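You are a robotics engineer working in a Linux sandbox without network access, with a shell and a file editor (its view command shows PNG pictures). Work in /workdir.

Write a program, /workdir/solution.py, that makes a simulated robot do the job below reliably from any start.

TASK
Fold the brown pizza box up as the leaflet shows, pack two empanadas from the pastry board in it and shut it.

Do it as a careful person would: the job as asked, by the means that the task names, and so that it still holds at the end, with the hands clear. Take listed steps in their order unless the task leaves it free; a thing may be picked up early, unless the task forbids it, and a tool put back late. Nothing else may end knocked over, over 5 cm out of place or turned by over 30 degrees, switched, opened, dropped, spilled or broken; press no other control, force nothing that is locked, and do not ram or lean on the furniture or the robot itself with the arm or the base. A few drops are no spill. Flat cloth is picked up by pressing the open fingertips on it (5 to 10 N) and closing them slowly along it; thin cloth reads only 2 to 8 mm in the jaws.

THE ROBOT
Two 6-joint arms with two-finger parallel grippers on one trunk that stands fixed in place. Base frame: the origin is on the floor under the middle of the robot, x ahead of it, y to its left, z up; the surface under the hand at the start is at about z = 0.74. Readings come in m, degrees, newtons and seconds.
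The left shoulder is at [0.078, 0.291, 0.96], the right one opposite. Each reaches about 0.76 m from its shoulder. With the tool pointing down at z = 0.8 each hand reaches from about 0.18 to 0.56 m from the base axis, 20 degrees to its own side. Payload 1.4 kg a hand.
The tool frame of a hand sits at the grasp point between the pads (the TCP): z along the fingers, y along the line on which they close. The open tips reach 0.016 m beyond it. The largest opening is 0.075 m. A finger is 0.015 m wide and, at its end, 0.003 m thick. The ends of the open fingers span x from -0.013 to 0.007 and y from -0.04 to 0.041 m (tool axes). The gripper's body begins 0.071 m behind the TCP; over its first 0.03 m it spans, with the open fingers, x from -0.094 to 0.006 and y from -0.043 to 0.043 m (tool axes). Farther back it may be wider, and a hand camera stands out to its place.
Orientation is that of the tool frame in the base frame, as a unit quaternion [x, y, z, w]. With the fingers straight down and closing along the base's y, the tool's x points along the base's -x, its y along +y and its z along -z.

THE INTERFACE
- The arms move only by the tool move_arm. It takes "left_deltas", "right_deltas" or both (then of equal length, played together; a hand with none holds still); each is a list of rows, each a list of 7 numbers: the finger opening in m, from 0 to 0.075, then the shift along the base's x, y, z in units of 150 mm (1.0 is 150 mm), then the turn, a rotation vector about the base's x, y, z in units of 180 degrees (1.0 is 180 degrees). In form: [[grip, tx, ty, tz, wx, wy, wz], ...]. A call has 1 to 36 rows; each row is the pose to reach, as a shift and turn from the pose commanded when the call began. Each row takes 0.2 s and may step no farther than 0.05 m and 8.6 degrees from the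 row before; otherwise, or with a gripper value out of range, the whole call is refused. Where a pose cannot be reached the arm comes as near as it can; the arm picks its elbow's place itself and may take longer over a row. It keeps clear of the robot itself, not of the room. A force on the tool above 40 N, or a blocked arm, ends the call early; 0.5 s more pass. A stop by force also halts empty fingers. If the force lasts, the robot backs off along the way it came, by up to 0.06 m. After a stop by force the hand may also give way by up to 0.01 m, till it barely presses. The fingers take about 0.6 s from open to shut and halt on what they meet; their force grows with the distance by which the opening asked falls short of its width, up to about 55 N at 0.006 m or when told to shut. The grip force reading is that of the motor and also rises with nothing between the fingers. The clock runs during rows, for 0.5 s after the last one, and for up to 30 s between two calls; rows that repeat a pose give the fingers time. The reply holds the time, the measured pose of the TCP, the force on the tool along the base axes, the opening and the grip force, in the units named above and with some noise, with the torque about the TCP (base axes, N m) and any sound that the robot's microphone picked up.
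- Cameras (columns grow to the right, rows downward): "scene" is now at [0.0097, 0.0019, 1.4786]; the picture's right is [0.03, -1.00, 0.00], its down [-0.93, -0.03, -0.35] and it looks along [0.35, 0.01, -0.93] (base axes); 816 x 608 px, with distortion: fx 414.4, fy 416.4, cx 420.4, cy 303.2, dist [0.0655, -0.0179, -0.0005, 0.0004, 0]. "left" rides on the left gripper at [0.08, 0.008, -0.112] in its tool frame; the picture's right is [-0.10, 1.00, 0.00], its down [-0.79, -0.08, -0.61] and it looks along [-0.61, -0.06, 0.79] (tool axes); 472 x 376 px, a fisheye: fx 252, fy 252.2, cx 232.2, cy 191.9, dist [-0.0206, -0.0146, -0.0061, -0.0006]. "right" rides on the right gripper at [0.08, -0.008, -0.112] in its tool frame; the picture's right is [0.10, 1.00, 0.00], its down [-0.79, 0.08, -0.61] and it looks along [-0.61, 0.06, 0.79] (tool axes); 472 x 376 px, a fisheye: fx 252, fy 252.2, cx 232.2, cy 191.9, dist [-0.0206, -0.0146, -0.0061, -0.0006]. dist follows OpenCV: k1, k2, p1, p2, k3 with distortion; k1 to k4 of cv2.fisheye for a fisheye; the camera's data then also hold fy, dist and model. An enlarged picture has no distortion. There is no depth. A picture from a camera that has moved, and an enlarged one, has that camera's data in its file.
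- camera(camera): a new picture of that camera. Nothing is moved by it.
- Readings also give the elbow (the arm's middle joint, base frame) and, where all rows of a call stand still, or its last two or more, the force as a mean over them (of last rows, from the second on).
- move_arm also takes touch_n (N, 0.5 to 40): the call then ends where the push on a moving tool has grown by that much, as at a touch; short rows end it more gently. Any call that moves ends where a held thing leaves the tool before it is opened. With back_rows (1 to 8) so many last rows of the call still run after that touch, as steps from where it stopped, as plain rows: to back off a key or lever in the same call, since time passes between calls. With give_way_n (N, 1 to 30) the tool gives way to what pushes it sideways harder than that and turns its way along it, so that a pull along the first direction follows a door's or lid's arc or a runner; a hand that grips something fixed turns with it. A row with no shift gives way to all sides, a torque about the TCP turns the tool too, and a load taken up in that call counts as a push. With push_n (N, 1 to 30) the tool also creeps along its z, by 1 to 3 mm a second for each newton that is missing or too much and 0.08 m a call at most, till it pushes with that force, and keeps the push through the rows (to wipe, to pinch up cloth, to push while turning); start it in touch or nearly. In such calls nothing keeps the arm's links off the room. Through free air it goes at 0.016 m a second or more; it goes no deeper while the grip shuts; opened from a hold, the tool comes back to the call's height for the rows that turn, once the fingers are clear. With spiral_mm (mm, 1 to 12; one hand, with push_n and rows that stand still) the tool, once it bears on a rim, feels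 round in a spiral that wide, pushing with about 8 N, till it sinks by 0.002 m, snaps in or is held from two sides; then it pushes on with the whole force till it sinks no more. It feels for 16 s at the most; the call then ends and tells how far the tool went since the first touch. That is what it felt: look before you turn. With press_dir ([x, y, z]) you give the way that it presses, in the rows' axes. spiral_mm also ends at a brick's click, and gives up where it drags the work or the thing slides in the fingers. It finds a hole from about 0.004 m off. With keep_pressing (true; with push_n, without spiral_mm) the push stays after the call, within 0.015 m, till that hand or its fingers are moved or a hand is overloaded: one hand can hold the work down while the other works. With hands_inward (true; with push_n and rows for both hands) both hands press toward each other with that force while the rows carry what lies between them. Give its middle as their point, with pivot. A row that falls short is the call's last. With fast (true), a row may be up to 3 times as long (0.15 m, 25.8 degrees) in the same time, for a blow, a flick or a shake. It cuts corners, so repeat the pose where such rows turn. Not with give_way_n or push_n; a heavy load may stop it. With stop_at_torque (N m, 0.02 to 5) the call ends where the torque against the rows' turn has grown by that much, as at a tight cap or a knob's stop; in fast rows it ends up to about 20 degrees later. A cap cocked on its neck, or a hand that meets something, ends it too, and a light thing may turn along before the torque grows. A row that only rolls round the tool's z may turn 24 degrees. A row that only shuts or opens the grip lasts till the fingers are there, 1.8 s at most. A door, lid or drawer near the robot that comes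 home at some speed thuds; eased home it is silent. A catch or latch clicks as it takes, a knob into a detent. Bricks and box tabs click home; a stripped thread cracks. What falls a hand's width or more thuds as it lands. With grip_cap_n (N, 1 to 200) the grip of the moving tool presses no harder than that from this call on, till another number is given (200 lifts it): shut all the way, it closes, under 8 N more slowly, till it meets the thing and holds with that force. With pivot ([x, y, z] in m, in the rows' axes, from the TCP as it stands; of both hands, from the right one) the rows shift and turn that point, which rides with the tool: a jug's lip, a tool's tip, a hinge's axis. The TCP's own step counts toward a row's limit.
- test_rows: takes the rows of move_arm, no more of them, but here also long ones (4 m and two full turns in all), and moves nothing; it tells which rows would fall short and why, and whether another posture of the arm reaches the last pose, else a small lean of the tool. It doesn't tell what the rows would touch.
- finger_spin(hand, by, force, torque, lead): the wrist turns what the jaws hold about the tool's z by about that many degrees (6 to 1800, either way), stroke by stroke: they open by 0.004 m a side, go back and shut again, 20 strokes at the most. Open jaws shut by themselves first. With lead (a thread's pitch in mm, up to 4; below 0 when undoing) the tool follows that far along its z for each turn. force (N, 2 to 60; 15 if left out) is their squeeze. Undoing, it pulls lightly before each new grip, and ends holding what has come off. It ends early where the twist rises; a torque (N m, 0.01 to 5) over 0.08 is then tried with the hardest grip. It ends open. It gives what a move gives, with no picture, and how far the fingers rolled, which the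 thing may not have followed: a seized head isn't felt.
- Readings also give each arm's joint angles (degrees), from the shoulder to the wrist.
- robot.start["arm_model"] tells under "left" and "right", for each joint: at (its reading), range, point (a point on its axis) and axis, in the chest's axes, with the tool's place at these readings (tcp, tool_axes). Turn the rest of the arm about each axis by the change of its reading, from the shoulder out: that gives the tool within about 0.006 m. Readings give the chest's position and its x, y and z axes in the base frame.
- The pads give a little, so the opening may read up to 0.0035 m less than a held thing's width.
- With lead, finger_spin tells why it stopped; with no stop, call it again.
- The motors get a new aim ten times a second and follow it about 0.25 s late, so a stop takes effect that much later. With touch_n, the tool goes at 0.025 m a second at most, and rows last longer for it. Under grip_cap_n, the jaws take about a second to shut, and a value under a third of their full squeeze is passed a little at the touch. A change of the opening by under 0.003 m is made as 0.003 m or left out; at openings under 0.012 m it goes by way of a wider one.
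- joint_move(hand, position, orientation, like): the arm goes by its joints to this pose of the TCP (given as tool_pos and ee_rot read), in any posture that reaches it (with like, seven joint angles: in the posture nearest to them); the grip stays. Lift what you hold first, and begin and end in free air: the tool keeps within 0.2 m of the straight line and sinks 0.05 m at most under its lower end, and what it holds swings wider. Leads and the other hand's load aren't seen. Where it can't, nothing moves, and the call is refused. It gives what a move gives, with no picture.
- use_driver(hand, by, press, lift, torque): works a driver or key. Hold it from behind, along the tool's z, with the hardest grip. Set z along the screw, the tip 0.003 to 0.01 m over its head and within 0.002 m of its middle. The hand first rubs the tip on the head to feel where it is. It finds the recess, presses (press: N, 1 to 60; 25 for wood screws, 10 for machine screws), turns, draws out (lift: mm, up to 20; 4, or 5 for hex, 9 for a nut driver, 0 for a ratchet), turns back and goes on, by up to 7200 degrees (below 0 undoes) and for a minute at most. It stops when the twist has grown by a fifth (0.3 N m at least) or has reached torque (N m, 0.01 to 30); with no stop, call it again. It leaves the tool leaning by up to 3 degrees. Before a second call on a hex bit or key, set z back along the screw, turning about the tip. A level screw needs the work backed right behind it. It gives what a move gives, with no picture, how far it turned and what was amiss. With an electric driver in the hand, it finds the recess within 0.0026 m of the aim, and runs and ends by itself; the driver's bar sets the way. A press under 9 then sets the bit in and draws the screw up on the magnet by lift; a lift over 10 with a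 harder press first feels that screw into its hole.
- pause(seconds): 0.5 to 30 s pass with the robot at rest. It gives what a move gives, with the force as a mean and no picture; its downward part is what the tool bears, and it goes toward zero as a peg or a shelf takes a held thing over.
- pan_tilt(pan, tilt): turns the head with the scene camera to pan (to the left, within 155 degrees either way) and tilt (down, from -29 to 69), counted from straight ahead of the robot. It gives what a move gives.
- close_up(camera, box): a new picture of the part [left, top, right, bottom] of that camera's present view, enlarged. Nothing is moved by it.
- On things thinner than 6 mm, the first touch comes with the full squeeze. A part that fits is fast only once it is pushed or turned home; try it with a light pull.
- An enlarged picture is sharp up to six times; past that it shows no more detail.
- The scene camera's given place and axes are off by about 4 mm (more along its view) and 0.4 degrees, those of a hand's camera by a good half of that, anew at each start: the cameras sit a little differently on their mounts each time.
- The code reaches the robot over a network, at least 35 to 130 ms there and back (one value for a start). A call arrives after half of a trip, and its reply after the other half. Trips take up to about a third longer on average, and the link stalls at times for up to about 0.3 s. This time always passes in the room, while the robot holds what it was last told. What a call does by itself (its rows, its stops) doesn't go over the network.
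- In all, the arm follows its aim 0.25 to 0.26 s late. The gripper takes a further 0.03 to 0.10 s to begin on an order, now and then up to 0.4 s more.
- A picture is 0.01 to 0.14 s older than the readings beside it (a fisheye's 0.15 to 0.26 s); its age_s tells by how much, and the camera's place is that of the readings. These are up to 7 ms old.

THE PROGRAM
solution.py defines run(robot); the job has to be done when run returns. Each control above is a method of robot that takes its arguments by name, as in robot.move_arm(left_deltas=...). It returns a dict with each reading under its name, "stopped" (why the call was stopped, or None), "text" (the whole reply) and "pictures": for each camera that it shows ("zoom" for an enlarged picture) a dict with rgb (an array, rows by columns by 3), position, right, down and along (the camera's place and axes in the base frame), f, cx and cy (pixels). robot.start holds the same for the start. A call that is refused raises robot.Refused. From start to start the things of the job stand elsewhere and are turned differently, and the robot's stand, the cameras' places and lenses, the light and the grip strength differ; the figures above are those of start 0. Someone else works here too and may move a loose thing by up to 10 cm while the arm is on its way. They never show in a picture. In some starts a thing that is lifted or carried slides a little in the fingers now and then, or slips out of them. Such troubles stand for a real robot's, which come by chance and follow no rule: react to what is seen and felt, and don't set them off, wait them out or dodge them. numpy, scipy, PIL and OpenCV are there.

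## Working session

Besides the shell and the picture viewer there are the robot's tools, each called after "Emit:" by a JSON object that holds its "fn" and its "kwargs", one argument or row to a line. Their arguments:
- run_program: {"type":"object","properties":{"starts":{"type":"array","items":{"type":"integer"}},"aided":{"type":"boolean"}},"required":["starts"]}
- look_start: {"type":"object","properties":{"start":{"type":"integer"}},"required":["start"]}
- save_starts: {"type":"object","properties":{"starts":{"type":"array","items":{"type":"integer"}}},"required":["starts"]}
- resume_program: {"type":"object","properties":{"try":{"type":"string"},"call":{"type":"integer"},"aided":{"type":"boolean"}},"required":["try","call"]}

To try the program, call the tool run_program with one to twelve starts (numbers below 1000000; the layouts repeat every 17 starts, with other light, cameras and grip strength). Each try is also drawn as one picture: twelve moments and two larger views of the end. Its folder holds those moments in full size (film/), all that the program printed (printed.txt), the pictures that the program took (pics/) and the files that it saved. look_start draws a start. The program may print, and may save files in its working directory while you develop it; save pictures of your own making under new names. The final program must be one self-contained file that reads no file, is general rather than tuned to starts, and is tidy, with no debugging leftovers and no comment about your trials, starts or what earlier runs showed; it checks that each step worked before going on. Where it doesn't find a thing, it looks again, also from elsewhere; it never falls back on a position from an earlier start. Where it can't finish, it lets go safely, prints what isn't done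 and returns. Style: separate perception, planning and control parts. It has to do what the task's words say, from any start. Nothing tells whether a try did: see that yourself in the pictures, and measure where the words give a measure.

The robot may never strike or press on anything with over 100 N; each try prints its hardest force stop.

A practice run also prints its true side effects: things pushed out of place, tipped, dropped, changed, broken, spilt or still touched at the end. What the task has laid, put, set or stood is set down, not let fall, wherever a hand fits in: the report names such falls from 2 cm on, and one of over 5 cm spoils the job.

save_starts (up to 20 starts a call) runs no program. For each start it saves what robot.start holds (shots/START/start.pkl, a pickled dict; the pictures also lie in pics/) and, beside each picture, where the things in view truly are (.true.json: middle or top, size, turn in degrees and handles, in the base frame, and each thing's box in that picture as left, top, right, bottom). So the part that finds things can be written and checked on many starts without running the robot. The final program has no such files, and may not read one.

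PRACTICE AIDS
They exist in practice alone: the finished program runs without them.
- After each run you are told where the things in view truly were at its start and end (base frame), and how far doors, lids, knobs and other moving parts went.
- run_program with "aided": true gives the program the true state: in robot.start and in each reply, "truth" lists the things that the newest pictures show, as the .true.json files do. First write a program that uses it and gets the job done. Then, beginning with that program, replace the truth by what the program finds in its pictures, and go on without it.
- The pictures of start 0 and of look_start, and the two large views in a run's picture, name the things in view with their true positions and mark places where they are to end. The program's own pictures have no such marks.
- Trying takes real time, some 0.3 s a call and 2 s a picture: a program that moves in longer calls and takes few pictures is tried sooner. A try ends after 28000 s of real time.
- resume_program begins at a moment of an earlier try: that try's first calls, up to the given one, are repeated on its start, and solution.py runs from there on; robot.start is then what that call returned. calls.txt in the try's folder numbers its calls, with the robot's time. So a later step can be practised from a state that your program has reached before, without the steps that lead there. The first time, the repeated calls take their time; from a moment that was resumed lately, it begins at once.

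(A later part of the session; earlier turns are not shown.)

```bash
cd /workdir && cat src/d_control.py
```

```text
# ---------------------------------------------------------------------------------------
# Control: soft arms that follow aims
# ---------------------------------------------------------------------------------------

SHUT = -1.0         # as an opening: squeeze
NO_WRENCH = np.zeros(6)
NO_CAP = 200
LASTING_FORCE = 30      # if it reads more for a while, the robot may ease off by itself


@dataclass
class Aim:
    """A pose for a hand, the force and torque it is to exert there, and the rows it may take."""

    tcp: np.ndarray
    axes: np.ndarray
    opening: float = 0.0
    wrench: np.ndarray = field(default_factory=NO_WRENCH.copy)
    rows: int = 0           # 0: as many as the distance needs
    box: Box = None         # the box's state at that moment, where it differs from the stroke's start


def easing(rows):
    """Shares of a way, one for each row, that end gently."""
    return np.r_[np.arange(1, rows), rows - np.array([0.45, 0.12, 0])] / rows


class Arm:
    """Knows where a hand really is, and commands beyond an aim by what the joints will lag.

    `goal` is the wanted (joint angles, opening, wrench); `sense` is the way each joint last turned.
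    """

    STIFFNESS = 1000.0 * np.array([80, 80, 80, 10, 10, 10])     # N mm for each radian
    FRICTION = np.radians([0.42, 0, 0, 0.6, 0.9, 0.95])
    FRICTION_BY_LOAD = np.radians([0, 0.17, 0.19, 0.5, 0.5, 0])
    SAG = np.radians([0, 0.1, 0.15, 0.1, 0, 0])
    FLEX = np.radians([0.055, 0.055, 0.055, 0.13, 0.13, 0.13])  # for each N m
    PLAY = np.radians([0.2, 0.22, 0.17, 0.2, 0.2, 0.5])
    PLAY_TORQUE = np.array([0.5, 0.7, 0.7, 0.2, 0.2, 0.1])

    def __init__(self, hand, start):
        self.hand = hand
        self.motor_chain = Chain(start, hand)       # as the robot reads itself
        self.chain = copy.copy(self.motor_chain)    # as calibrated
        self.offsets, self.mount = np.zeros(6), np.zeros(6)
        self.sense, self.learned_friction = np.zeros(6), np.zeros((2, 6))
        self.read(start)
        self.accept_pose(min(self.opening, WIDEST))

    def read(self, reply):
        self.read_tcp = 1000 * np.array(reply[self.hand + "_tool_pos"])
        self.read_axes = Rotation.from_quat(reply[self.hand + "_ee_rot"]).as_matrix()
        self.read_joints = self.motor_chain.joints(self.read_tcp, self.read_axes)
        self.opening = 1000 * reply[self.hand + "_opening"]
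        self.force = norm(reply[self.hand + "_contact_force"])

    def accept_pose(self, opening):
        """After a stop the robot counts its commands from the pose that it reads."""
        self.commanded = (self.read_tcp, self.read_axes, opening)
        q = self.read_joints + self.offsets
        self.goal = (q + self.give(q, NO_WRENCH), opening, NO_WRENCH)

    def give(self, q, wrench):
        """How far flex and the gears' play take the joints beyond what their motors read."""
        linkage = self.chain.linkage(q)
        torques = 1.05 * linkage.loads() - linkage.torques(wrench) / 1000
        return self.FLEX * torques + self.PLAY * np.tanh(torques / self.PLAY_TORQUE - 1.5 * self.sense)

    @property
    def joints(self):
        q = self.read_joints + self.offsets
        return q + self.give(q, self.goal[2])

    @property
    def pose(self):
        return self.chain.linkage(self.joints)

    @property
    def aim(self):
        linkage = self.chain.linkage(self.goal[0])
        return Aim(linkage.tcp, linkage.axes, *self.goal[1:])

    @property
    def shape(self):
        return Shape(self.pose, self.opening)

    def slack(self, q):
        """How many degrees the joints are from their limits; the nearly straight elbow counts for less."""
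        room = (self.chain.limits + self.offsets[:, None] - q[:, None]) * (-1, 1)
        room[2, 0] /= 3.5
        return np.degrees(room.min())

    def allows(self, q, margin):
        return self.slack(q) > margin

    def headroom(self, wanted):
        """How much of that height the hand can rise straight up from its aim."""
        aim = self.aim
        while wanted > 0 and not self.allows(self.chain.joints(aim.tcp + wanted * Z, aim.axes), 2):
            wanted -= 5
        return max(wanted, 0)

    def pushing(self, q, wrench):
        """The joint angles to command so that the hand, held back at q, exerts the wrench."""
        return q + self.chain.linkage(q).torques(wrench) / self.STIFFNESS if wrench.any() else q

    def shapes(self, q, opening, wrench=NO_WRENCH):
        """The arm as it really is, and as the robot takes it to be when it checks a command against itself."""
        return (Shape(self.chain.linkage(q), opening),
                Shape(self.motor_chain.linkage(self.pushing(q, wrench) - self.offsets), opening))

    def camera_motion(self):
        """The rigid motion from where the robot reads the hand's camera to where it really is."""
        pose = self.pose
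        rotation = pose.axes @ from_rotvec(self.mount[3:]) @ self.read_axes.T
        return rotation, pose.tcp + pose.axes @ self.mount[:3] - rotation @ self.read_tcp

    def calibrate(self, sightings, touches):
        """Fits the joints' offsets, the arm's foot and the camera's mount; False if the data disagree.

        A sighting is (joint angles, TCP, axes) as the camera tells them; a touch is (joint angles, height).
        """
        spread = np.r_[[0.04] * 6, [2.5] * 3, [0.004] * 3, 6, 6, 3]

        def misfits(x):
            found = []
            for q, tcp, axes in sightings:
                pose = self.motor_chain.linkage(q + x[:6])
                found += [tcp - pose.tcp - pose.axes @ x[6:9] - x[12:],
                          170 * to_rotvec(axes @ (pose.axes @ from_rotvec(x[9:12])).T)]
            for q, height in touches:
                pose = self.motor_chain.linkage(q + x[:6])
                found.append([2 * (height - (pose.tcp + pose.axes @ TIP)[2] - x[14])])
            return np.concatenate(found)

        x = least_squares(lambda x: np.r_[misfits(x), 0.7 * x / spread], np.zeros(15), x_scale=spread,
                          loss="soft_l1", f_scale=2).x
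        errors = np.linalg.norm(misfits(x)[:6 * len(sightings)].reshape(-1, 6), axis=1)
        note(self.hand, "offsets", np.degrees(x[:6]), "mount", x[6:9], "foot", x[12:], "misfits", errors, misfits(x)[6 * len(sightings):] / 2)
        if errors.max() > 9:
            del sightings[errors.argmax()]
            return len(sightings) >= 4 and self.calibrate(sightings, touches)
        self.goal = (self.goal[0] + x[:6] - self.offsets, *self.goal[1:])
        self.offsets, self.mount, self.chain.base = x[:6], x[6:12], self.motor_chain.base + x[12:]
        return True

    def path(self, aims, speed, spin):
        """Goals for each row along straight lines through the aims."""
        goals, a, margin = [], self.aim, min(1.5, self.slack(self.goal[0]) - 0.3)
        for b in aims:
            rotation = to_rotvec(b.axes @ a.axes.T)
            length, angle = norm(b.tcp - a.tcp), np.degrees(norm(rotation))
            rows = b.rows or max(1, int(np.ceil(5 * max(length / speed, angle / spin) - 1e-6)))
            gentle = b is aims[-1] and not b.rows and max(length / 8, angle / 1.7) > rows
            for t in easing(rows) if gentle else np.arange(1, rows + 1) / rows:
                q = self.chain.joints(a.tcp + t * (b.tcp - a.tcp), from_rotvec(t * rotation) @ a.axes)
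                if not self.allows(q, margin):
                    raise NoWay(f"the {self.hand} hand cannot reach")
                opening = b.opening if SHUT in (a.opening, b.opening) else a.opening + t * (b.opening - a.opening)
                goals.append((q, opening, a.wrench + t * (b.wrench - a.wrench)))
            a = b
        return goals

    def command(self, goal):
        """Makes this the goal; returns the (TCP, axes, opening) to ask of the robot for it."""
        q, opening, wrench = goal
        self.sense = np.clip(self.sense + (q - self.goal[0]) / np.radians(0.05), -1, 1)
        self.goal = goal
        friction = (self.FRICTION + self.FRICTION_BY_LOAD * np.abs(self.chain.linkage(q).loads())
                    + np.where(self.sense > 0, *self.learned_friction))
        asked = self.motor_chain.linkage(self.pushing(q, wrench) - self.offsets - self.give(q, wrench) - self.SAG
                                         + friction * self.sense)
        return asked.tcp, asked.axes, float(np.clip(opening, 0, WIDEST))

    def learn(self):
        """Corrects the friction terms by what the free hand falls short; False if it is on its aim."""
        pose, aim = self.pose, self.aim
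        if norm(pose.tcp - aim.tcp) < 1.2 and norm(to_rotvec(pose.axes @ aim.axes.T)) < 0.012:
            return False
        for j, error in enumerate(self.goal[0] - self.joints):
            least = np.radians((0.08, 0.08, 0.1, 0.15, 0.15, 0.3)[j])
            if abs(error) > least:
                if abs(self.sense[j]) == 1:
                    terms = self.learned_friction[int(self.sense[j] < 0)]
                    terms[j] = np.clip(terms[j] + 0.8 * error * self.sense[j], -0.012, 0.02)
                if error * self.sense[j] > 0 or abs(error) > 2 * least:
                    self.sense[j] = np.sign(error)
        return True


class Bot:
    """Both arms, and the line to the robot."""

    def __init__(self, robot):
        self.robot = robot
        self.arms = {hand: Arm(hand, robot.start) for hand in HANDS}
        self.clicks = 0
        self.astray = set()     # the hands whose command is only roughly known

    def call(self, name, **arguments):
        try:
            reply = getattr(self.robot, name)(**arguments)
        except self.robot.Refused as refusal:
            raise NoWay(f"{name} was refused: {refusal}") from refusal
        if "left_tool_pos" in reply:
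            for arm in self.arms.values():
                arm.read(reply)
        self.clicks += sum(line.count("click") for line in reply["text"].splitlines() if line.startswith("heard"))
        return reply

    def move(self, aims, speed=150, spin=25, cap=None):
        """Takes each hand through its aims. False if something slipped from the fingers on the way."""
        return self.play({hand: self.arms[hand].path(aims[hand], speed, spin) for hand in aims}, cap)

    def play(self, paths, cap=None):
        before = {hand: (arm.goal, arm.sense) for hand, arm in self.arms.items()}
        commands = self._commands(paths)
        for first in range(0, len(next(iter(commands.values()))), 36):
            batch = {hand: poses[first:first + 36] for hand, poses in commands.items()}
            arguments = {f"{hand}_deltas": self._rows(hand, poses) for hand, poses in batch.items()}
            try:
                verdict = self.call("test_rows", **arguments)["text"]
                if "short" in verdict:
                    raise NoWay(verdict)
                reply = self.call("move_arm", **arguments, **({"grip_cap_n": cap} if cap else {}))
            except NoWay:
                for hand in paths:
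                    arm = self.arms[hand]
                    arm.goal, arm.sense = before[hand] if first == 0 else ((arm.joints, *arm.goal[1:]), arm.sense)
                raise
            if reply["stopped"] or "short" in reply["text"]:
                return self._stopped(reply["stopped"], paths)
            for hand, poses in batch.items():
                self.arms[hand].commanded = poses[-1]
        self._check_presses(paths)
        return True

    def settle(self, hand, rounds=3):
        arm = self.arms[hand]
        for _ in range(rounds):
            if arm.learn():
                self.play({hand: [arm.goal] * 2})

    def pin_down(self, hand):
        """Gives a hand in free air its command outright, if that is in doubt."""
        arm = self.arms[hand]
        tcp, axes, _ = arm.commanded
        if hand in self.astray or norm(arm.pose.tcp - arm.aim.tcp) > 18:
            note("PIN", hand, arm.pose.tcp - arm.aim.tcp)
            with suppress(NoWay):
                self.call("joint_move", hand=hand, position=(tcp / 1000).tolist(),
                          orientation=Rotation.from_matrix(axes).as_quat().tolist())
                self.astray.discard(hand)

    def _commands(self, paths):
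        """The poses to ask for, as many for each hand, in steps that the robot accepts."""
        commands = {hand: [self.arms[hand].commanded] for hand in paths}
        for row in range(max(map(len, paths.values()))):
            steps = {hand: (commands[hand][-1], self.arms[hand].command(path[min(row, len(path) - 1)]))
                     for hand, path in paths.items()}
            turns = {hand: to_rotvec(b[1] @ a[1].T) for hand, (a, b) in steps.items()}
            parts = 1 + int(max(max(norm(b[0] - a[0]) / 48, np.degrees(norm(turns[hand])) / 8.3)
                                for hand, (a, b) in steps.items()))
            for hand, (a, b) in steps.items():
                commands[hand] += [(a[0] + t * (b[0] - a[0]), from_rotvec(t * turns[hand]) @ a[1], b[2])
                                   for t in np.arange(1, parts + 1) / parts]
        return {hand: poses[1:] for hand, poses in commands.items()}

    def _rows(self, hand, poses):
        tcp, axes, _ = self.arms[hand].commanded
        return [[opening / 1000, *((p - tcp) / 150).tolist(), *(to_rotvec(r @ axes.T) / np.pi).tolist()]
                for p, r, opening in poses]

    def _check_presses(self, hands):
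        hard = [hand for hand in hands if self.arms[hand].force > LASTING_FORCE + 1]
        if hard:
            note("hard", [self.arms[hand].force for hand in hard])
            self.call("pause", seconds=0.5)
            eased = [hand for hand in hard if self.arms[hand].force < LASTING_FORCE / 2]
            if eased:
                self._stopped(None, eased)

    def _stopped(self, reason, paths):
        """A stop makes both hands' commands their measured poses; a row that falls short, only its own."""
        note("STOP", reason)
        pressing = {hand: [arm.goal] * 3 for hand, arm in self.arms.items()
                    if hand not in paths and arm.goal[2].any()}
        for hand in HANDS if reason else paths:
            self.arms[hand].accept_pose(np.clip(self.arms[hand].opening, 0, WIDEST))
            self.astray.add(hand)
        if "held thing" not in (reason or ""):
            raise Setback(reason or "an arm did not follow")
        if pressing:
            self.play(pressing)
        return False
```

```bash
cd /workdir && grep -n "class Surroundings" -A62 src/b_perception.py; grep -n "class Empanada" -A12 src/b_perception.py | head -40; sed -n 60,126p src/d_eyes.py
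```

```text
398:class Surroundings:
399-    """A map of how high things other than the box stand on the table, and of where the table is."""
400-
401-    CELL = 4
402-    LEAN = 4.0      # a standing leaflet rises at most so many mm for each mm behind its foot
403-
404-    def __init__(self, view, box, empanadas, nearest, leftmost):
405-        self.table, self.nearest, self.leftmost = box.origin[2], nearest, leftmost
406-        top = TopView(view, self.table, *WORKSPACE, self.CELL)
407-        self.low, self.size = top.low, np.array(top.seen.shape)
408-        (red, green, _), card = log_colours(top.rgb), top.shadow(box)
409-        on_card = (card > 0) & top.seen
410-        around = (cv2.dilate(card, disc(10)) > cv2.dilate(card, disc(3))) & top.seen
411-        light, redness = ((np.median(a[around]) + np.median(a[on_card])) / 2 for a in (green, red - green))
412-        pale = (green > light) & (red - green < min(redness, np.median((red - green)[on_card]) + 0.08))
413-        standing_out = cv2.morphologyEx(np.where(top.seen, green, 9).astype(np.float32), cv2.MORPH_TOPHAT, disc(14)) > 0.6
414-        things = ((pale | standing_out) & top.seen & (cv2.dilate(card, disc(2)) == 0)
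415-                  & (top.xy[..., 0] > nearest + 8) & (top.xy[..., 1] < leftmost))
416-        things = cv2.morphologyEx(things.astype(np.uint8), cv2.MORPH_OPEN, disc(1))
417-        count, labels = cv2.connectedComponents(things)
418-        self.heights, (self.food, self.board) = np.zeros(labels.shape, np.float32), np.zeros((2, *labels.shape), bool)
419-        for label in range(1, count):
420-            blob = (labels == label).astype(np.uint8)
421-            area, hull = blob.sum() * self.CELL ** 2, blob.copy()
422-            cv2.fillConvexPoly(hull, cv2.convexHull(cv2.findNonZero(blob)), 1)
423-            food = any(hull[self.cells(e.middle[None])] for e in empanadas)
424-            if area > 40000 or (blob[:, -1].sum() > 20 and not food):
425-                behind_foot = np.cumsum(np.maximum.accumulate(blob, 1), 1) * self.CELL
426-                self.heights = np.maximum(self.heights, np.minimum(behind_foot * self.LEAN, 285), dtype=np.float32)
427-            elif area > 12000 or food:
428-                self.food |= hull > 0
429-                self.board |= (hull > 0) & (area > 12000)
430-            elif area > 400:
431-                self.heights = np.maximum(self.heights, blob * np.float32(110))
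432-        self._padded = {}
433-
434-    def padded(self, margin, at_food):
435-        if (margin, at_food) not in self._padded:
436-            heights = np.maximum(self.heights, self.food * np.float32(0 if at_food else BOARD_HEIGHT + EMPANADA_HEIGHT))
437-            self._padded[margin, at_food] = cv2.dilate(heights, disc(np.ceil(margin / self.CELL)))
438-        return self._padded[margin, at_food]
439-
440-    def cells(self, points):
441-        index = np.round((points[:, :2] - self.low) / self.CELL).astype(int)[:, ::-1]
442-        return tuple(np.clip(index, 0, self.size - 1).T)
443-
444-    def clear_of(self, points, margin, at_food=False):
445-        heights = self.padded(margin, at_food)[self.cells(points)]
446-        return not np.any((heights > 0) & (points[:, 2] - self.table < heights + margin / 2))
447-
448-    def on_table(self, points, margin):
449-        """Whether those of the points that lie at the table's height have the table under them."""
450-        low = points[points[:, 2] < self.table + 4]
451-        return bool(np.all((low[:, 0] > self.nearest + margin) & (low[:, 1] < self.leftmost - margin)))
290:class Empanada:
291-    middle: np.ndarray      # x, y
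292-    yaw: float              # of its long axis, with the crimp to the left
293-    foot: float             # the height of what it lies on
294-
295-
296-EMPANADA_HEIGHT, BOARD_HEIGHT = 30, 14
297-
298-
299-def _empanada_shape():
300-    """Points on an empanada's body and along its crimp; x runs along it, y toward the crimp."""
301-    along, around = np.meshgrid(np.radians(np.linspace(-88, 88, 17)), np.radians(np.arange(0, 360, 20)))
302-    girth, arc = np.cos(along) ** 0.8, np.linspace(0, np.pi, 24)
--
308:class EmpanadaMatch:
309-    """Finds the empanada near a place by the outline of its golden body and by its pale, beaded crimp.
310-
311-    Places and directions on the table are complex numbers here.
312-    """
313-
314-    BODY, CRIMP = _empanada_shape()
315-
316-    def __init__(self, view, ground, near):
317-        self.ground, self.top = ground, TopView(view, ground + EMPANADA_HEIGHT / 2, near - 110, near + 110, cell=1.5)
318-        _, green, blue = log_colours(self.top.rgb, 0.7)
319-        light, colour = ((cv2.Sobel(a, -1, 1, 0) + 1j * cv2.Sobel(a, -1, 0, 1)) / 8 * self.top.seen
320-                         for a in (green, cv2.GaussianBlur(green - blue, (0, 0), 0.7)))
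        note("edges", self.table_edges)
        return box

    def box_from_above(self, box, watch, guess):
        for _ in range(3):
            starts = [box, box.folded(guess)] if guess else [box]
            view = self.around(*starts)
            match = BoxMatch(view, box)
            note_view(self, "scene", view, box, watch, guess)
            fitted = max((fit_box([match], start, watch) for start in starts), key=match.score)
            if match.agreement(fitted)[0] > 0.85 and norm(fitted.origin - box.origin) < 25:
                return fitted
            note("lost", match.agreement(fitted), fitted.place - box.place)
            box = search_box(self.scene(), fitted, np.arange(-45, 46, 5) + box.yaw, within=170)
        raise Setback("the box is not seen")

    def box_from_hand(self, hand, box, watch, loaded):
        view = self.hand(hand, loaded)
        match = BoxMatch(view, box)
        note_view(self, hand, view, box, watch, {})
        fitted = fit_box([match], box, watch)
        if match.agreement(fitted)[0] < 0.85 or box.way_to(fitted) > 22:
            note("lost", match.agreement(fitted), fitted.place - box.place)
            raise Setback("the box is not where it was")
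        return fitted

    def sight_hand(self, hand, box):
        """One sighting for `Arm.calibrate`, or none if too little of the blank's outline is found."""
        arm, view = self.bot.arms[hand], self.hand(hand)
        note_view(self, "sight " + hand, view, box)
        aimed = aim_at_blank(view, box, self.table_edges[0])
        *motion, agreeing = sight_blank(aimed, box, self.table_edges[0])
        seen, (rotation, shift) = aimed.moved(*motion), arm.camera_motion()
        turned = seen.axes.T @ view.axes
        note("sighting", hand, agreeing, np.degrees(to_rotvec(turned)), seen.origin - view.origin)
        tcp = seen.origin + turned @ (rotation @ arm.read_tcp + shift - view.origin)
        return [(arm.joints - arm.offsets, tcp, turned @ rotation @ arm.read_axes)] if agreeing > 60 else []

    def table(self, box):
        """The empanadas, and the map of all that stands around the box."""
        view = self.scene()
        note_view(self, "whole", view, box, {}, {})
        found = find_empanadas(view, box.origin[2] + BOARD_HEIGHT)
        surroundings = Surroundings(view, box, found, *self.table_edges)
        return self.empanadas(view, box, surroundings, found), surroundings

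    def empanadas(self, view, box, surroundings, found=None):
        """The empanadas in a view, each at the height of what it lies on."""
        table = box.origin[2]
        found = found or find_empanadas(view, table + BOARD_HEIGHT)
        for empanada in found:
            if not surroundings.board[surroundings.cells(empanada.middle[None])][0]:
                foot = table + CARD * box.holds(empanada.middle)
                empanada.middle += (empanada.middle - view.origin[:2]) * (empanada.foot - foot) / (view.origin[2] - foot)
                empanada.foot = foot
        note_food(found)
        return found

    def empanada_under(self, hand, empanada):
        view = self.hand(hand)
        note_view(self, "pick", view, None, empanada, {})
        match = EmpanadaMatch(view, empanada.foot, empanada.middle)
        found = match.best
        note_food([found])
        if not match.convincing() or norm(found.middle - empanada.middle) > 26 or abs(wrap(2 * (found.yaw - empanada.yaw))) > 56:
            raise Setback("the empanada is not where it was")
        return found
```

```bash
cd /workdir && cat dev/fe.py; python3 dev/fe.py '084*56' | cut -c1-220 | head -80; ls runs | tail -14
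```

```text
import sys,re,glob
for f in sorted(glob.glob(f'/workdir/runs/{sys.argv[1]}/log.txt')):
    line=None
    for l in open(f):
        if 'strokes (Fetch' in l:
            import numpy as np
            cam=float(l.split('right, ')[1].split(',')[0]); le=np.array(list(map(float,re.findall(r'\[([^\]]*)\]',l)[0].split()))); c,s=np.cos(np.radians(cam)),np.sin(np.radians(cam))
            line=[f.split('/')[3][-2:],l.split()[0],f"cam{cam%360:.0f} ({c*le[0]+s*le[1]:.0f},{c*le[1]-s*le[0]:.0f})"]
        elif line and 'empanadas [' in l and len(line)==3: line.append('yaw'+re.findall(r'\), (-?\d+)\)',l)[0])
        elif line and ('Fetch r' in l or 'Place r' in l):
            t,g,F=[list(map(float,x.split())) for x in re.findall(r'\[([^\]]*)\]',l)[:3]]
            line.append(f"{'P' if 'Place' in l else ''}{t[2]:.0f}o{re.findall(r' o(-?[0-9]+)',l)[0]}")
        elif line and ('LOOK' in l or 'SETBACK' in l): print(' '.join(line), 'SB' if 'SETB' in l else ''); line=None
56 888 cam272 (14,-22) yaw270 64o75 32o75 26o36 68o12 SB
56 911 cam266 (24,-22) yaw266 66o75 27o75 36o0 101o75 SB
56 932 cam266 (24,-22) yaw264 67o75 28o75 26o33 86o0 SB
56 955 cam260 (24,-22) yaw258 66o75 31o75 37o11 97o75 SB
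56 982 cam108 (24,-0) yaw286 55o74 20o74 22o44 84o17 SB
56 1005 cam256 (24,0) yaw268 57o75 21o75 17o45 74o45 78o45 P11o45 P8o54 P73o54 
081_start45
081_start50
082_start50
083_start50
084_start51
084_start52
084_start53
084_start54
084_start55
084_start56
084_start57
084_start58
084_start59
084_start60
```

```bash
cd /workdir && cat dev/hooks.py; cat dev/dry2.py
```

```text
# ================================ DEV HOOKS ================================
import pickle as _pickle, time as _time, os as _os, traceback as _tb
np.set_printoptions(precision=1, suppress=True, linewidth=200)
DEV = dict(truth=False, stop=None, resume=None, views=True)
DEV.update(DEV_OPTIONS)
_S = dict(n=0, clock=0.0, truth={}, tbox=None, cpu=_time.process_time(), things=[], offset=None)
_NAMES = {"left side": "near side", "right side": "far side", "left front ear": "near front ear", "right front ear": "far front ear",
          "left back ear": "near back ear", "right back ear": "far back ear", "left lid wing": "near wing", "right lid wing": "far wing",
          "lid flap": "flap"}
_SHORT = {"near side": "NS", "far side": "FS", "near front ear": "NFE", "far front ear": "FFE", "near back ear": "NBE", "far back ear": "FBE",
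          "near wing": "NW", "far wing": "FW", "flap": "FL", "front wall": "W", "wall top": "WT", "inner wall": "IW", "back wall": "BW", "lid": "L"}


def note(*a):
    with open("log.txt", "a") as f:
        print(_S["n"], f"{_S['clock']:.0f}s", " ".join(map(str, a)).replace("array", "").replace("np.float64", ""), file=f)


def _take_truth(reply):
    _S["clock"] = reply.get("clock", _S["clock"])
    fresh = {}
    for t in reply.get("truth", []) or []:
        name = t["name"].replace("brown pizza box", "").strip()
        if t["name"] == "brown pizza box":
            _S["tbox"] = np.array([1000 * t["centre"][0], 1000 * t["centre"][1], t["yaw"], t.get("tilt", 0)])
        elif "now" in t and t["name"].startswith("brown pizza box"):
            fresh[_NAMES.get(name, name)] = t["now"]
    if reply.get("truth"):
        _S["truth"].update(fresh)
        _S["fresh"] = fresh
        _S["things"] = [t for t in reply["truth"] if not t["name"].startswith("brown pizza box")]


_call = Bot.call


def _dev_call(self, name, **arguments):
    cpu = _time.process_time() - _S["cpu"]
    if cpu > 4:
        note(f"cpu {cpu:.1f}")
    reply = _call(self, name, **arguments)
    _S["n"] += 1
    _take_truth(reply)
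    for line in reply["text"].splitlines():
        if line.startswith("heard") or "short" in line:
            note("TEXT", line[:200])
    _S["cpu"] = _time.process_time()
    return reply


Bot.call = _dev_call


def _angles(angles):
    return " ".join(f"{_SHORT[k]}={v:.0f}" for k, v in sorted(angles.items()) if k in _SHORT and abs(v) > 0.45)


def _place():
    return "" if _S["tbox"] is None else f"|{_S['tbox'][0]:.0f},{_S['tbox'][1]:.0f},{_S['tbox'][2]:.0f}" + (f" tilt{_S['tbox'][3]}" if _S["tbox"][3] else "")


def note_move(bot, stroke):
    arm = bot.arms[stroke.hand]
    aim, pose = arm.aim, arm.pose
    note("  ", type(stroke).__name__, stroke.hand[0], "tip", stroke.box.local(pose.tcp + pose.axes @ TIP), "goal",
         np.round(stroke.box.local(aim.tcp + aim.axes @ TIP)).astype(int), "F", np.round(aim.wrench[:3] @ stroke.box.axes).astype(int),
         f"R{arm.force:.0f} o{arm.opening:.0f}" + (f" roll{np.degrees(np.arcsin(-pose.axes[:, 2] @ stroke.box.axes[:, 1])):.0f}" if isinstance(stroke, FrontWall) else ""), _angles({k: v for k, v in _S.get("fresh", {}).items() if abs(v - _S.get("shown", {}).get(k, 0)) > 0.6}), _place())
    _S["shown"] = {**_S.get("shown", {}), **{k: v for k, v in _S.get("fresh", {}).items() if abs(v - _S.get("shown", {}).get(k, 0)) > 0.6}}


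class _Pickler(_pickle.Pickler):
    def persistent_id(self, obj):
        if isinstance(obj, type) and globals().get(obj.__name__) is obj:
            return obj.__name__
        if obj is not None and obj is _S.get("robot"):
            return "ROBOT"


class _Unpickler(_pickle.Unpickler):
    def persistent_load(self, name):
        return _S.get("robot") if name == "ROBOT" else globals()[name]


def _dump(obj, path):
    with open(path, "wb") as f:
        _Pickler(f, 4).dump(obj)


def _load(path):
    with open(path, "rb") as f:
        return _Unpickler(f).load()


class _Stop(BaseException):
    pass


def note_step(job, step):
    _S["job"] = job
    note("STEP", step.what, "box", job.box.place, _angles(job.box.angles), "TRUE", _angles(_S["truth"]), _place())
    if DEV["views"]:
        _dump((job, {k: v for k, v in _S.items() if k not in ("robot", "job")}), f"ck_{_S['n']}.pkl")
    if DEV["stop"] and DEV["stop"] in step.what:
        raise _Stop()


def note_look(job, tag, box, watch):
    fresh = _S.get("fresh", {})
    errors = " ".join(f"{_SHORT[k]}:{box.angles[k]:.0f}/{fresh[k]:.0f}" + "!" * int(abs(box.angles[k] - fresh[k]) > 5) if k in fresh else f"{_SHORT[k]}:{box.angles[k]:.0f}/?"
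                      for k in (watch or {}))
    note(tag.upper(), box.place, errors, "" if _S["tbox"] is None else f"err{box.place - _S['tbox'][:3]}")
    if DEV["truth"] and (tag == "look" or watch):
        box.angles.update({k: v for k, v in _S["truth"].items() if k in (watch or {})})
        box._frames = None


def note_view(eyes, tag, view, box, watch=None, guess=None):
    if DEV["views"]:
        v = copy.copy(view)
        v.rgb, v.hidden = cv2.imencode('.png', view.rgb, [cv2.IMWRITE_PNG_COMPRESSION, 1])[1], (np.packbits(view.hidden), view.hidden.shape)
        _os.makedirs("views", exist_ok=True)
        _dump(dict(tag=tag, view=v, box=box, watch=watch, guess=guess, truth=dict(_S["truth"]), fresh=dict(_S.get("fresh", {})), tbox=_S["tbox"],
                   things=_S["things"], n=_S["n"]), f"views/{_S['n']:03d}.pkl")


def note_tuck(stroke):
    job = _S.get("job")
    if job and DEV["views"]:
        note_view(job.eyes, "tuck", job.eyes.hand("right"), stroke.box.folded({"back wall": 90, "lid": 66}), {}, {})


def note_food(found):
    true = [(np.round(1000 * np.array(t["centre"])), round(t["yaw"] % 180)) for t in _S["things"] if t["name"] == "empanada"]
    note("empanadas", [(e.middle, e.foot, round(e.yaw)) for e in found], "TRUE", true)


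Stroke.__repr__ = lambda self: f"{type(self).__name__}({self.hand}, {self.camera:.0f}, {self.lean})"
_relocate = Job.relocate


def _dev_relocate(self):
    if DEV["stop"] == "relocate":
        _dump((self, {k: v for k, v in _S.items() if k not in ("robot", "job")}), f"ck_{_S['n']}.pkl")
        raise _Stop()
    return _relocate(self)


Job.relocate = _dev_relocate
_run = run


def run(robot):
    _S["robot"] = robot
    _take_truth(robot.start)
    try:
        if DEV["resume"]:
            job, state = _load(DEV["resume"])
            _S.update(state)
            fresh = Job.__new__(Job)
            if DEV.get("steps", True):
                names = [s.what for s in job.steps]
                job.steps = [s for s in make_steps() if s.what in names]
            for arm in job.bot.arms.values():
                arm.read(robot.start)
            exec(DEV.get("do", ""), globals(), dict(job=job))
            try:
                job.work()
            except GiveUp as reason:
                note("GAVE UP", reason)
                print("gave up", reason)
        else:
            _run(robot)
        note("END", "TRUE", _angles(_S["truth"]), _place())
    except _Stop:
        note("STOPPED")
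    except Exception:
        note("CRASH", _tb.format_exc())
        print("CRASH", _tb.format_exc()[-400:])
"""dry run: python3 dev/dry2.py START... ; perfect arms, predicted box"""
import re,sys,os,pickle,json,time,numpy as np
sys.path.insert(0,'/workdir/dev'); import build
def one(st):
    os.makedirs(f'/tmp/dry/{st}',exist_ok=True); os.chdir(f'/tmp/dry/{st}'); open('log.txt','w')
    G={'__name__':'__main__'}; exec(compile(build.dev(dict(views=False)),'solution.py','exec'),G); g=type('g',(),G)
    start=pickle.load(open(f'/workdir/shots/{st}/start.pkl','rb')); T=json.load(open(f'/workdir/shots/{st}/pics/000_scene.true.json'))['things']
    tb=[t for t in T if t['name']=='brown pizza box'][0]
    W=dict(box=g.Box((1000*tb['centre'][0],1000*tb['centre'][1],740),tb['yaw']),stroke=None,t=0,pics=0,gap=(99,0))
    W['emp']=[g.Empanada(1000*np.array(t['centre'][:2]),t['yaw']%180,754) for t in T if t['name']=='empanada']
    class Refused(Exception): pass
    class Fake:
        def __init__(s): s.start=start; s.Refused=Refused
        def __getattr__(s,name):
            def f(**k):
                bot=sys._getframe(1).f_locals['self']; r=dict(text='',stopped=None)
                if name=='move_arm': W['t']+=0.6+0.2*len(k.get('left_deltas') or k['right_deltas'])
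                r['clock']=W['t']
                for n,a in bot.arms.items():
                    l=a.motor_chain.linkage(a.goal[0]-a.offsets-a.give(a.goal[0],a.goal[2])); r[n+'_contact_force']=a.goal[2][:3]; r[n+'_tool_pos']=l.tcp/1000; r[n+'_ee_rot']=g.Rotation.from_matrix(l.axes).as_quat()
                    kind=type(W['stroke']).__name__
                    r[n+'_opening']=(a.goal[1] if a.goal[1]>=0 else {'FirstLift':63,'Fetch':44,'Place':44}.get(kind,9))/1000
                    if kind=='Curl' and a.goal[1]==50: r[n+'_opening']=(W['stroke'].inset+W['stroke'].underside(0,W['stroke'].angle+6,W['stroke'].length)[0])/1000
                if type(W['stroke']).__name__=='FrontWall' and bot.arms['right'].goal[1]<0 and bot.arms['right'].goal[2][2]<-15: r['text']='heard: click, click'
                return r
            return f
    play=g.Bot.play
    def play2(self,paths,cap=None):
        N=max(map(len,paths.values()))
        for i in range(0,N,2):
            sh=[a.shapes(*x)[1] for n,a in self.arms.items() for x in [paths[n][min(i,len(paths[n])-1)] if n in paths else a.goal]]
            gap=sh[0].gap(sh[1]); sg=min(s.shelf_gap for s in sh)
            if gap<8 or sg<-5: G['note']('CLOSE',round(gap),round(min(sg,99)),W['stroke']); break
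        return play(self,paths,cap)
    g.Bot.play=play2
    E=g.Eyes
    import glob,cv2
    whole=None
    for p in sorted(glob.glob('/workdir/runs/07[1-9]*/views/00*.pkl')):
        if int(p.split('/')[3].split('start')[1])%17==st:
            d=G['_load'](p)
            if d['tag']=='whole':
                whole=d['view']; whole.rgb=cv2.imdecode(whole.rgb,1); bits,shape=whole.hidden; whole.hidden=np.unpackbits(bits)[:shape[0]*shape[1]].reshape(shape); W['box']=d['box']; break
    def scene(self,*a):
        if whole: return whole
        v=g.View(start['pictures']['scene']); arms=[g.Arm(h,start) for h in g.HANDS]
        v.hide([E.SHELF]+[s for a in arms for s in a.shape.solids()],3); return v
    def cp(b): return g.Box(b.origin,b.yaw,b.angles)
    def pic(x): W['pics']+=1; return x
    def fb(self,table): self.table_edges=g.find_table_edges(scene(self),W['box']); return pic(cp(W['box']))
    E.find_blank=fb
    E.box_from_above=lambda self,*a,**k: pic(cp(W['box']))
    E.box_from_hand=lambda self,*a,**k: pic(cp(W['box']))
    E.sight_hand=lambda self,h,box: pic([(self.bot.arms[h].joints-self.bot.arms[h].offsets,self.bot.arms[h].pose.tcp+0.01,self.bot.arms[h].pose.axes)])
    box0=W['box']; emp0=list(W['emp'])
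    def table(self,box,*a):
        if 'sur' not in W: W['sur']=g.Surroundings(scene(self),box0,emp0,*self.table_edges)
        return pic((list(W['emp']),W['sur']))
    E.table=table; E.empanada_under=lambda self,h,e,*a: pic(e)
    def after(cls,fn):
        run=cls.run
        def r(self,bot,*a): W['stroke']=self; out=run(self,bot,*a); fn(self); return out
        cls.run=r
    def fold(d): W['box']=W['box'].folded(d)
    after(g.FirstLift,lambda s: fold({s.panel:18 if 'wall' not in s.panel and 'side' not in s.panel else 10}))
    after(g.Curl,lambda s: fold({s.panel:90 if s.panel!='flap' and s.angle>22 else s.angle*1.3+5}))
    after(g.Sweep,lambda s: fold({s.panel:86,**{e:-20 for e in s.touches[1:]}}))
    after(g.EarFold,lambda s: fold({s.ear:87,s.side:76}))
    after(g.Straighten,lambda s: fold({s.panel:86}))
    after(g.FrontWall,lambda s: fold(g.CloseFront.result))
    after(g.RaiseLid,lambda s: fold({'back wall':31}))
    def moved(s): W['box']=W['box'].placed(*s.way[-1].place)
    after(g.Drag,moved); after(g.Tow,moved)
    after(g.Fetch,lambda s: W.update(emp=[e for e in W['emp'] if e is not s.empanada]))
    after(g.Place,lambda s: W['emp'].append(g.Empanada(s.box.point((*s.spot,0))[:2],s.box.yaw+90,743)))
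    after(g.LidPush,lambda s: fold(g.ShutLid.result))
    t0=time.time(); G['run'](Fake()); log=open('log.txt').read().split('\n')
    print('start',st,'whole' if whole else 'startpic',f"calls {G['_S']['n']} pics {W['pics']} robot {W['t']:.0f}s cpu {time.time()-t0:.0f}s")
    for l in log:
        if any(k in l for k in ('SETBACK','relocation','CLOSE','cpu','route','Error','GAVE')): print('   ',re.sub(r'\((Drag|Tow).*\) \[',r'\1 [',l)[:130])
for st in sys.argv[1:]: one(int(st))
```

```bash
cd /workdir && python3 dev/fe.py '084*' | cut -c1-160; grep -n "pack two" runs/084_start60/log.txt | cut -c1-60; awk '/STEP pack/{f=1} /STEP shut/{f=0} f' runs/084_start60/log.txt | cut -c1-230 | grep -v "^.*GLANCE" | head -60
```

```text
52 733 cam140 (24,0) yaw138 54o75 18o75 17o43 73o43 77o43 P12o43 P8o52 P73o52 
52 771 cam304 (24,-0) yaw126 58o75 20o75 16o45 76o43 78o43 P9o43 P7o52 P76o52 
53 732 cam192 (24,0) yaw200 56o75 19o75 18o45 78o45 75o45 P8o45 P4o54 P80o54 
53 764 cam208 (24,0) yaw212 54o75 19o75 18o45 81o45 77o45 P9o45 P5o54 P81o54 
54 823 cam132 (24,0) yaw314 55o75 20o75 17o45 76o45 76o45 P9o45 P4o54 P77o54 
54 859 cam144 (24,-0) yaw326 59o75 20o75 16o46 79o42 77o42 P8o42 P8o51 P79o51 
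55 785 cam240 (24,0) yaw242 58o75 18o75 18o45 81o45 77o45 P8o45 P4o54 P82o54 
55 819 cam258 (24,-0) yaw256 55o75 19o75 18o45 79o45 76o45 P8o45 P10o54 P75o54 
56 888 cam272 (14,-22) yaw270 64o75 32o75 26o36 68o12 SB
56 911 cam266 (24,-22) yaw266 66o75 27o75 36o0 101o75 SB
56 932 cam266 (24,-22) yaw264 67o75 28o75 26o33 86o0 SB
56 955 cam260 (24,-22) yaw258 66o75 31o75 37o11 97o75 SB
56 982 cam108 (24,-0) yaw286 55o74 20o74 22o44 84o17 SB
56 1005 cam256 (24,0) yaw268 57o75 21o75 17o45 74o45 78o45 P11o45 P8o54 P73o54 
57 921 cam174 (24,0) yaw172 53o75 18o75 18o45 78o45 75o45 P6o45 P6o49 P82o49 
57 961 cam160 (24,0) yaw160 62o74 19o74 18o45 75o45 82o45 P8o45 P5o54 P74o54 
58 785 cam290 (24,-0) yaw116 56o75 18o75 19o44 77o44 76o44 P8o44 P10o53 P77o53 
58 821 cam276 (24,-0) yaw98 60o75 19o75 17o45 79o45 77o45 P9o45 P5o54 P79o54 
59 839 cam254 (24,0) yaw254 53o74 18o74 13o43 77o43 77o43 P6o43 P4o52 P78o52 
59 871 cam264 (24,0) yaw262 58o75 20o75 17o45 76o45 78o45 P8o45 P8o54 P77o54 
60 847 cam140 (32,-0) yaw144 54o75 18o75 15o45 72o41 73o39 P9o39 P7o48 P74o48 
60 879 cam130 (24,-0) yaw132 56o75 21o75 15o45 76o45 80o19 SB
60 906 cam152 (24,-0) yaw152 54o75 18o75 18o44 79o44 75o44 P8o44 P7o53 P77o53 
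381:847 1236s STEP pack two empanadas box [379.3 150.6 -13.8
395:879 1275s STEP pack two empanadas box [379.3 150.8 -13.2
404:900 1299s SETBACK pack two empanadas the empanada slippe
409:906 1305s STEP pack two empanadas box [379.3 150.8 -13.2
847 1236s STEP pack two empanadas box [379.3 150.6 -13.8] BW=34 FBE=88 FFE=88 FS=90 FW=95 FL=60 W=90 IW=109 NBE=88 NFE=88 NS=90 NW=92 WT=81 TRUE BW=35 FBE=90 FFE=90 FS=89 FW=92 FL=47 W=89 IW=91 NBE=90 NFE=90 NS=90 NW=90 WT=88 |374
847 1236s strokes (Fetch(right, 140, [-24.5  20.6]),)
850 1241s empanadas [(([502., -63.]), (754.0), 144)] TRUE [(([500., -61., 769.]), 145), (([ 440., -132.,  769.]), 133)]
852 1243s    Fetch r tip [ 167.7 -181.    53.9] goal [ 170 -178   55] F [0 0 0] R11 o75 IW=91 |374,152,-13
856 1246s    Fetch r tip [ 170.2 -177.    18. ] goal [ 170 -178   19] F [0 0 0] R3 o75  |374,152,-13
858 1251s    Fetch r tip [ 169.8 -177.1   15.2] goal [ 170 -178   19] F [0 0 0] R2 o45  |374,152,-13
860 1253s    Fetch r tip [ 164.9 -183.5   72. ] goal [ 170 -178   81] F [0 0 0] R5 o41  |374,152,-13
862 1259s    Fetch r tip [30.4 -2.4 72.6] goal [32  5 81] F [0 0 0] R13 o39  |374,152,-13
865 1261s    Place r tip [32.6  2.9  8.7] goal [32  5 11] F [0 0 0] R4 o39  |374,152,-13
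873 1267s    Place r tip [32.9  6.3  7.4] goal [32  5  6] F [0 0 0] R3 o48 BW=34 |374,153,-13
875 1270s    Place r tip [30.1  0.5 73.8] goal [32  5 76] F [0 0 0] R4 o48  |374,153,-13
878 1275s LOOK [379.3 150.8 -13.2]  err[ 5.3 -2.2 -0.2]
879 1275s empanadas [(([ 444.5, -133.5]), (754.0), 130), (([411.7, 136.8]), (743.0), 250)] TRUE [(([408., 140., 758.]), 75), (([ 440., -132.,  769.]), 133)]
879 1275s STEP pack two empanadas box [379.3 150.8 -13.2] BW=34 FBE=88 FFE=88 FS=90 FW=95 FL=60 W=90 IW=109 NBE=88 NFE=88 NS=90 NW=92 WT=81 TRUE BW=34 FBE=90 FFE=90 FS=89 FW=92 FL=47 W=89 IW=91 NBE=90 NFE=90 NS=90 NW=90 WT=88 |374
879 1275s strokes (Fetch(right, 130, [-15.4  18.4]),)
882 1280s empanadas [(([ 439. , -133.5]), (754.0), 132)] TRUE [(([408., 140., 758.]), 75), (([ 440., -132.,  769.]), 133)]
884 1282s    Fetch r tip [ 123.1 -261.8   55.6] goal [ 123 -263   54] F [0 0 0] R4 o75  |374,153,-13
892 1287s    Fetch r tip [ 124.6 -262.3   20.6] goal [ 123 -263   18] F [0 0 0] R3 o75  |374,153,-13
896 1294s    Fetch r tip [ 122.7 -264.9   14.9] goal [ 123 -263   18] F [0 0 0] R4 o45  |374,153,-13
898 1296s    Fetch r tip [ 120.1 -267.4   76.3] goal [ 123 -263   81] F [0 0 0] R5 o45  |374,153,-13
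900 1299s STOP stopped in row 8 (right hand): the held thing left the tool; the commanded pose is now the measured one
900 1299s    Fetch r tip [  79.3 -185.6   80.3] goal [  79 -186   80] F [0 0 0] R1 o19  |374,153,-13
900 1299s SETBACK pack two empanadas the empanada slipped
900 1299s PIN left [0. 0. 0.]
903 1304s PIN right [-0.5  0.4 -0.4]
905 1305s LOOK [379.3 150.8 -13.2]  err[ 5.3 -2.2 -0.2]
906 1305s empanadas [(([416., -84.]), (754.0), 152), (([411.7, 137.8]), (743.0), 250)] TRUE [(([408., 140., 758.]), 75), (([413., -83., 769.]), 155)]
906 1305s STEP pack two empanadas box [379.3 150.8 -13.2] BW=34 FBE=88 FFE=88 FS=90 FW=95 FL=60 W=90 IW=109 NBE=88 NFE=88 NS=90 NW=92 WT=81 TRUE BW=34 FBE=90 FFE=90 FS=89 FW=92 FL=47 W=89 IW=91 NBE=90 NFE=90 NS=90 NW=90 WT=88 |374
906 1305s strokes (Fetch(right, 152, [-21.2  11.3]),)
909 1310s empanadas [(([412.5, -83. ]), (754.0), 152)] TRUE [(([408., 140., 758.]), 75), (([413., -83., 769.]), 155)]
911 1312s    Fetch r tip [  87.  -222.    54.1] goal [  86 -220   55] F [0 0 0] R4 o75  |374,153,-13
917 1316s    Fetch r tip [  82.7 -220.2   17.5] goal [  86 -220   18] F [0 0 0] R3 o75  |374,153,-13
923 1323s    Fetch r tip [  84.8 -222.7   17.7] goal [  86 -220   18] F [0 0 0] R3 o44  |374,153,-13
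925 1325s    Fetch r tip [  83.  -222.6   78.6] goal [  86 -220   80] F [0 0 0] R5 o44  |374,153,-13
927 1330s    Fetch r tip [-32.5   0.4  75.1] goal [-32   5  80] F [0 0 0] R10 o44  |374,153,-13
930 1333s    Place r tip [-33.7  -0.7   8.2] goal [-32   5  12] F [0 0 0] R6 o44  |374,153,-13
938 1339s    Place r tip [-32.4   5.1   6.6] goal [-32   5   6] F [0 0 0] R5 o53  |374,153,-13
940 1341s    Place r tip [-32.9   4.5  77.2] goal [-32   5  76] F [0 0 0] R5 o53  |374,153,-13
943 1346s LOOK [379.3 150.8 -13.2]  err[ 5.3 -2.2 -0.2]
944 1346s empanadas [(([410.7, 138.8]), (743.0), 252), (([347.8, 164.2]), (743.0), 254)] TRUE [(([408., 140., 758.]), 75), (([342., 165., 758.]), 78)]
```

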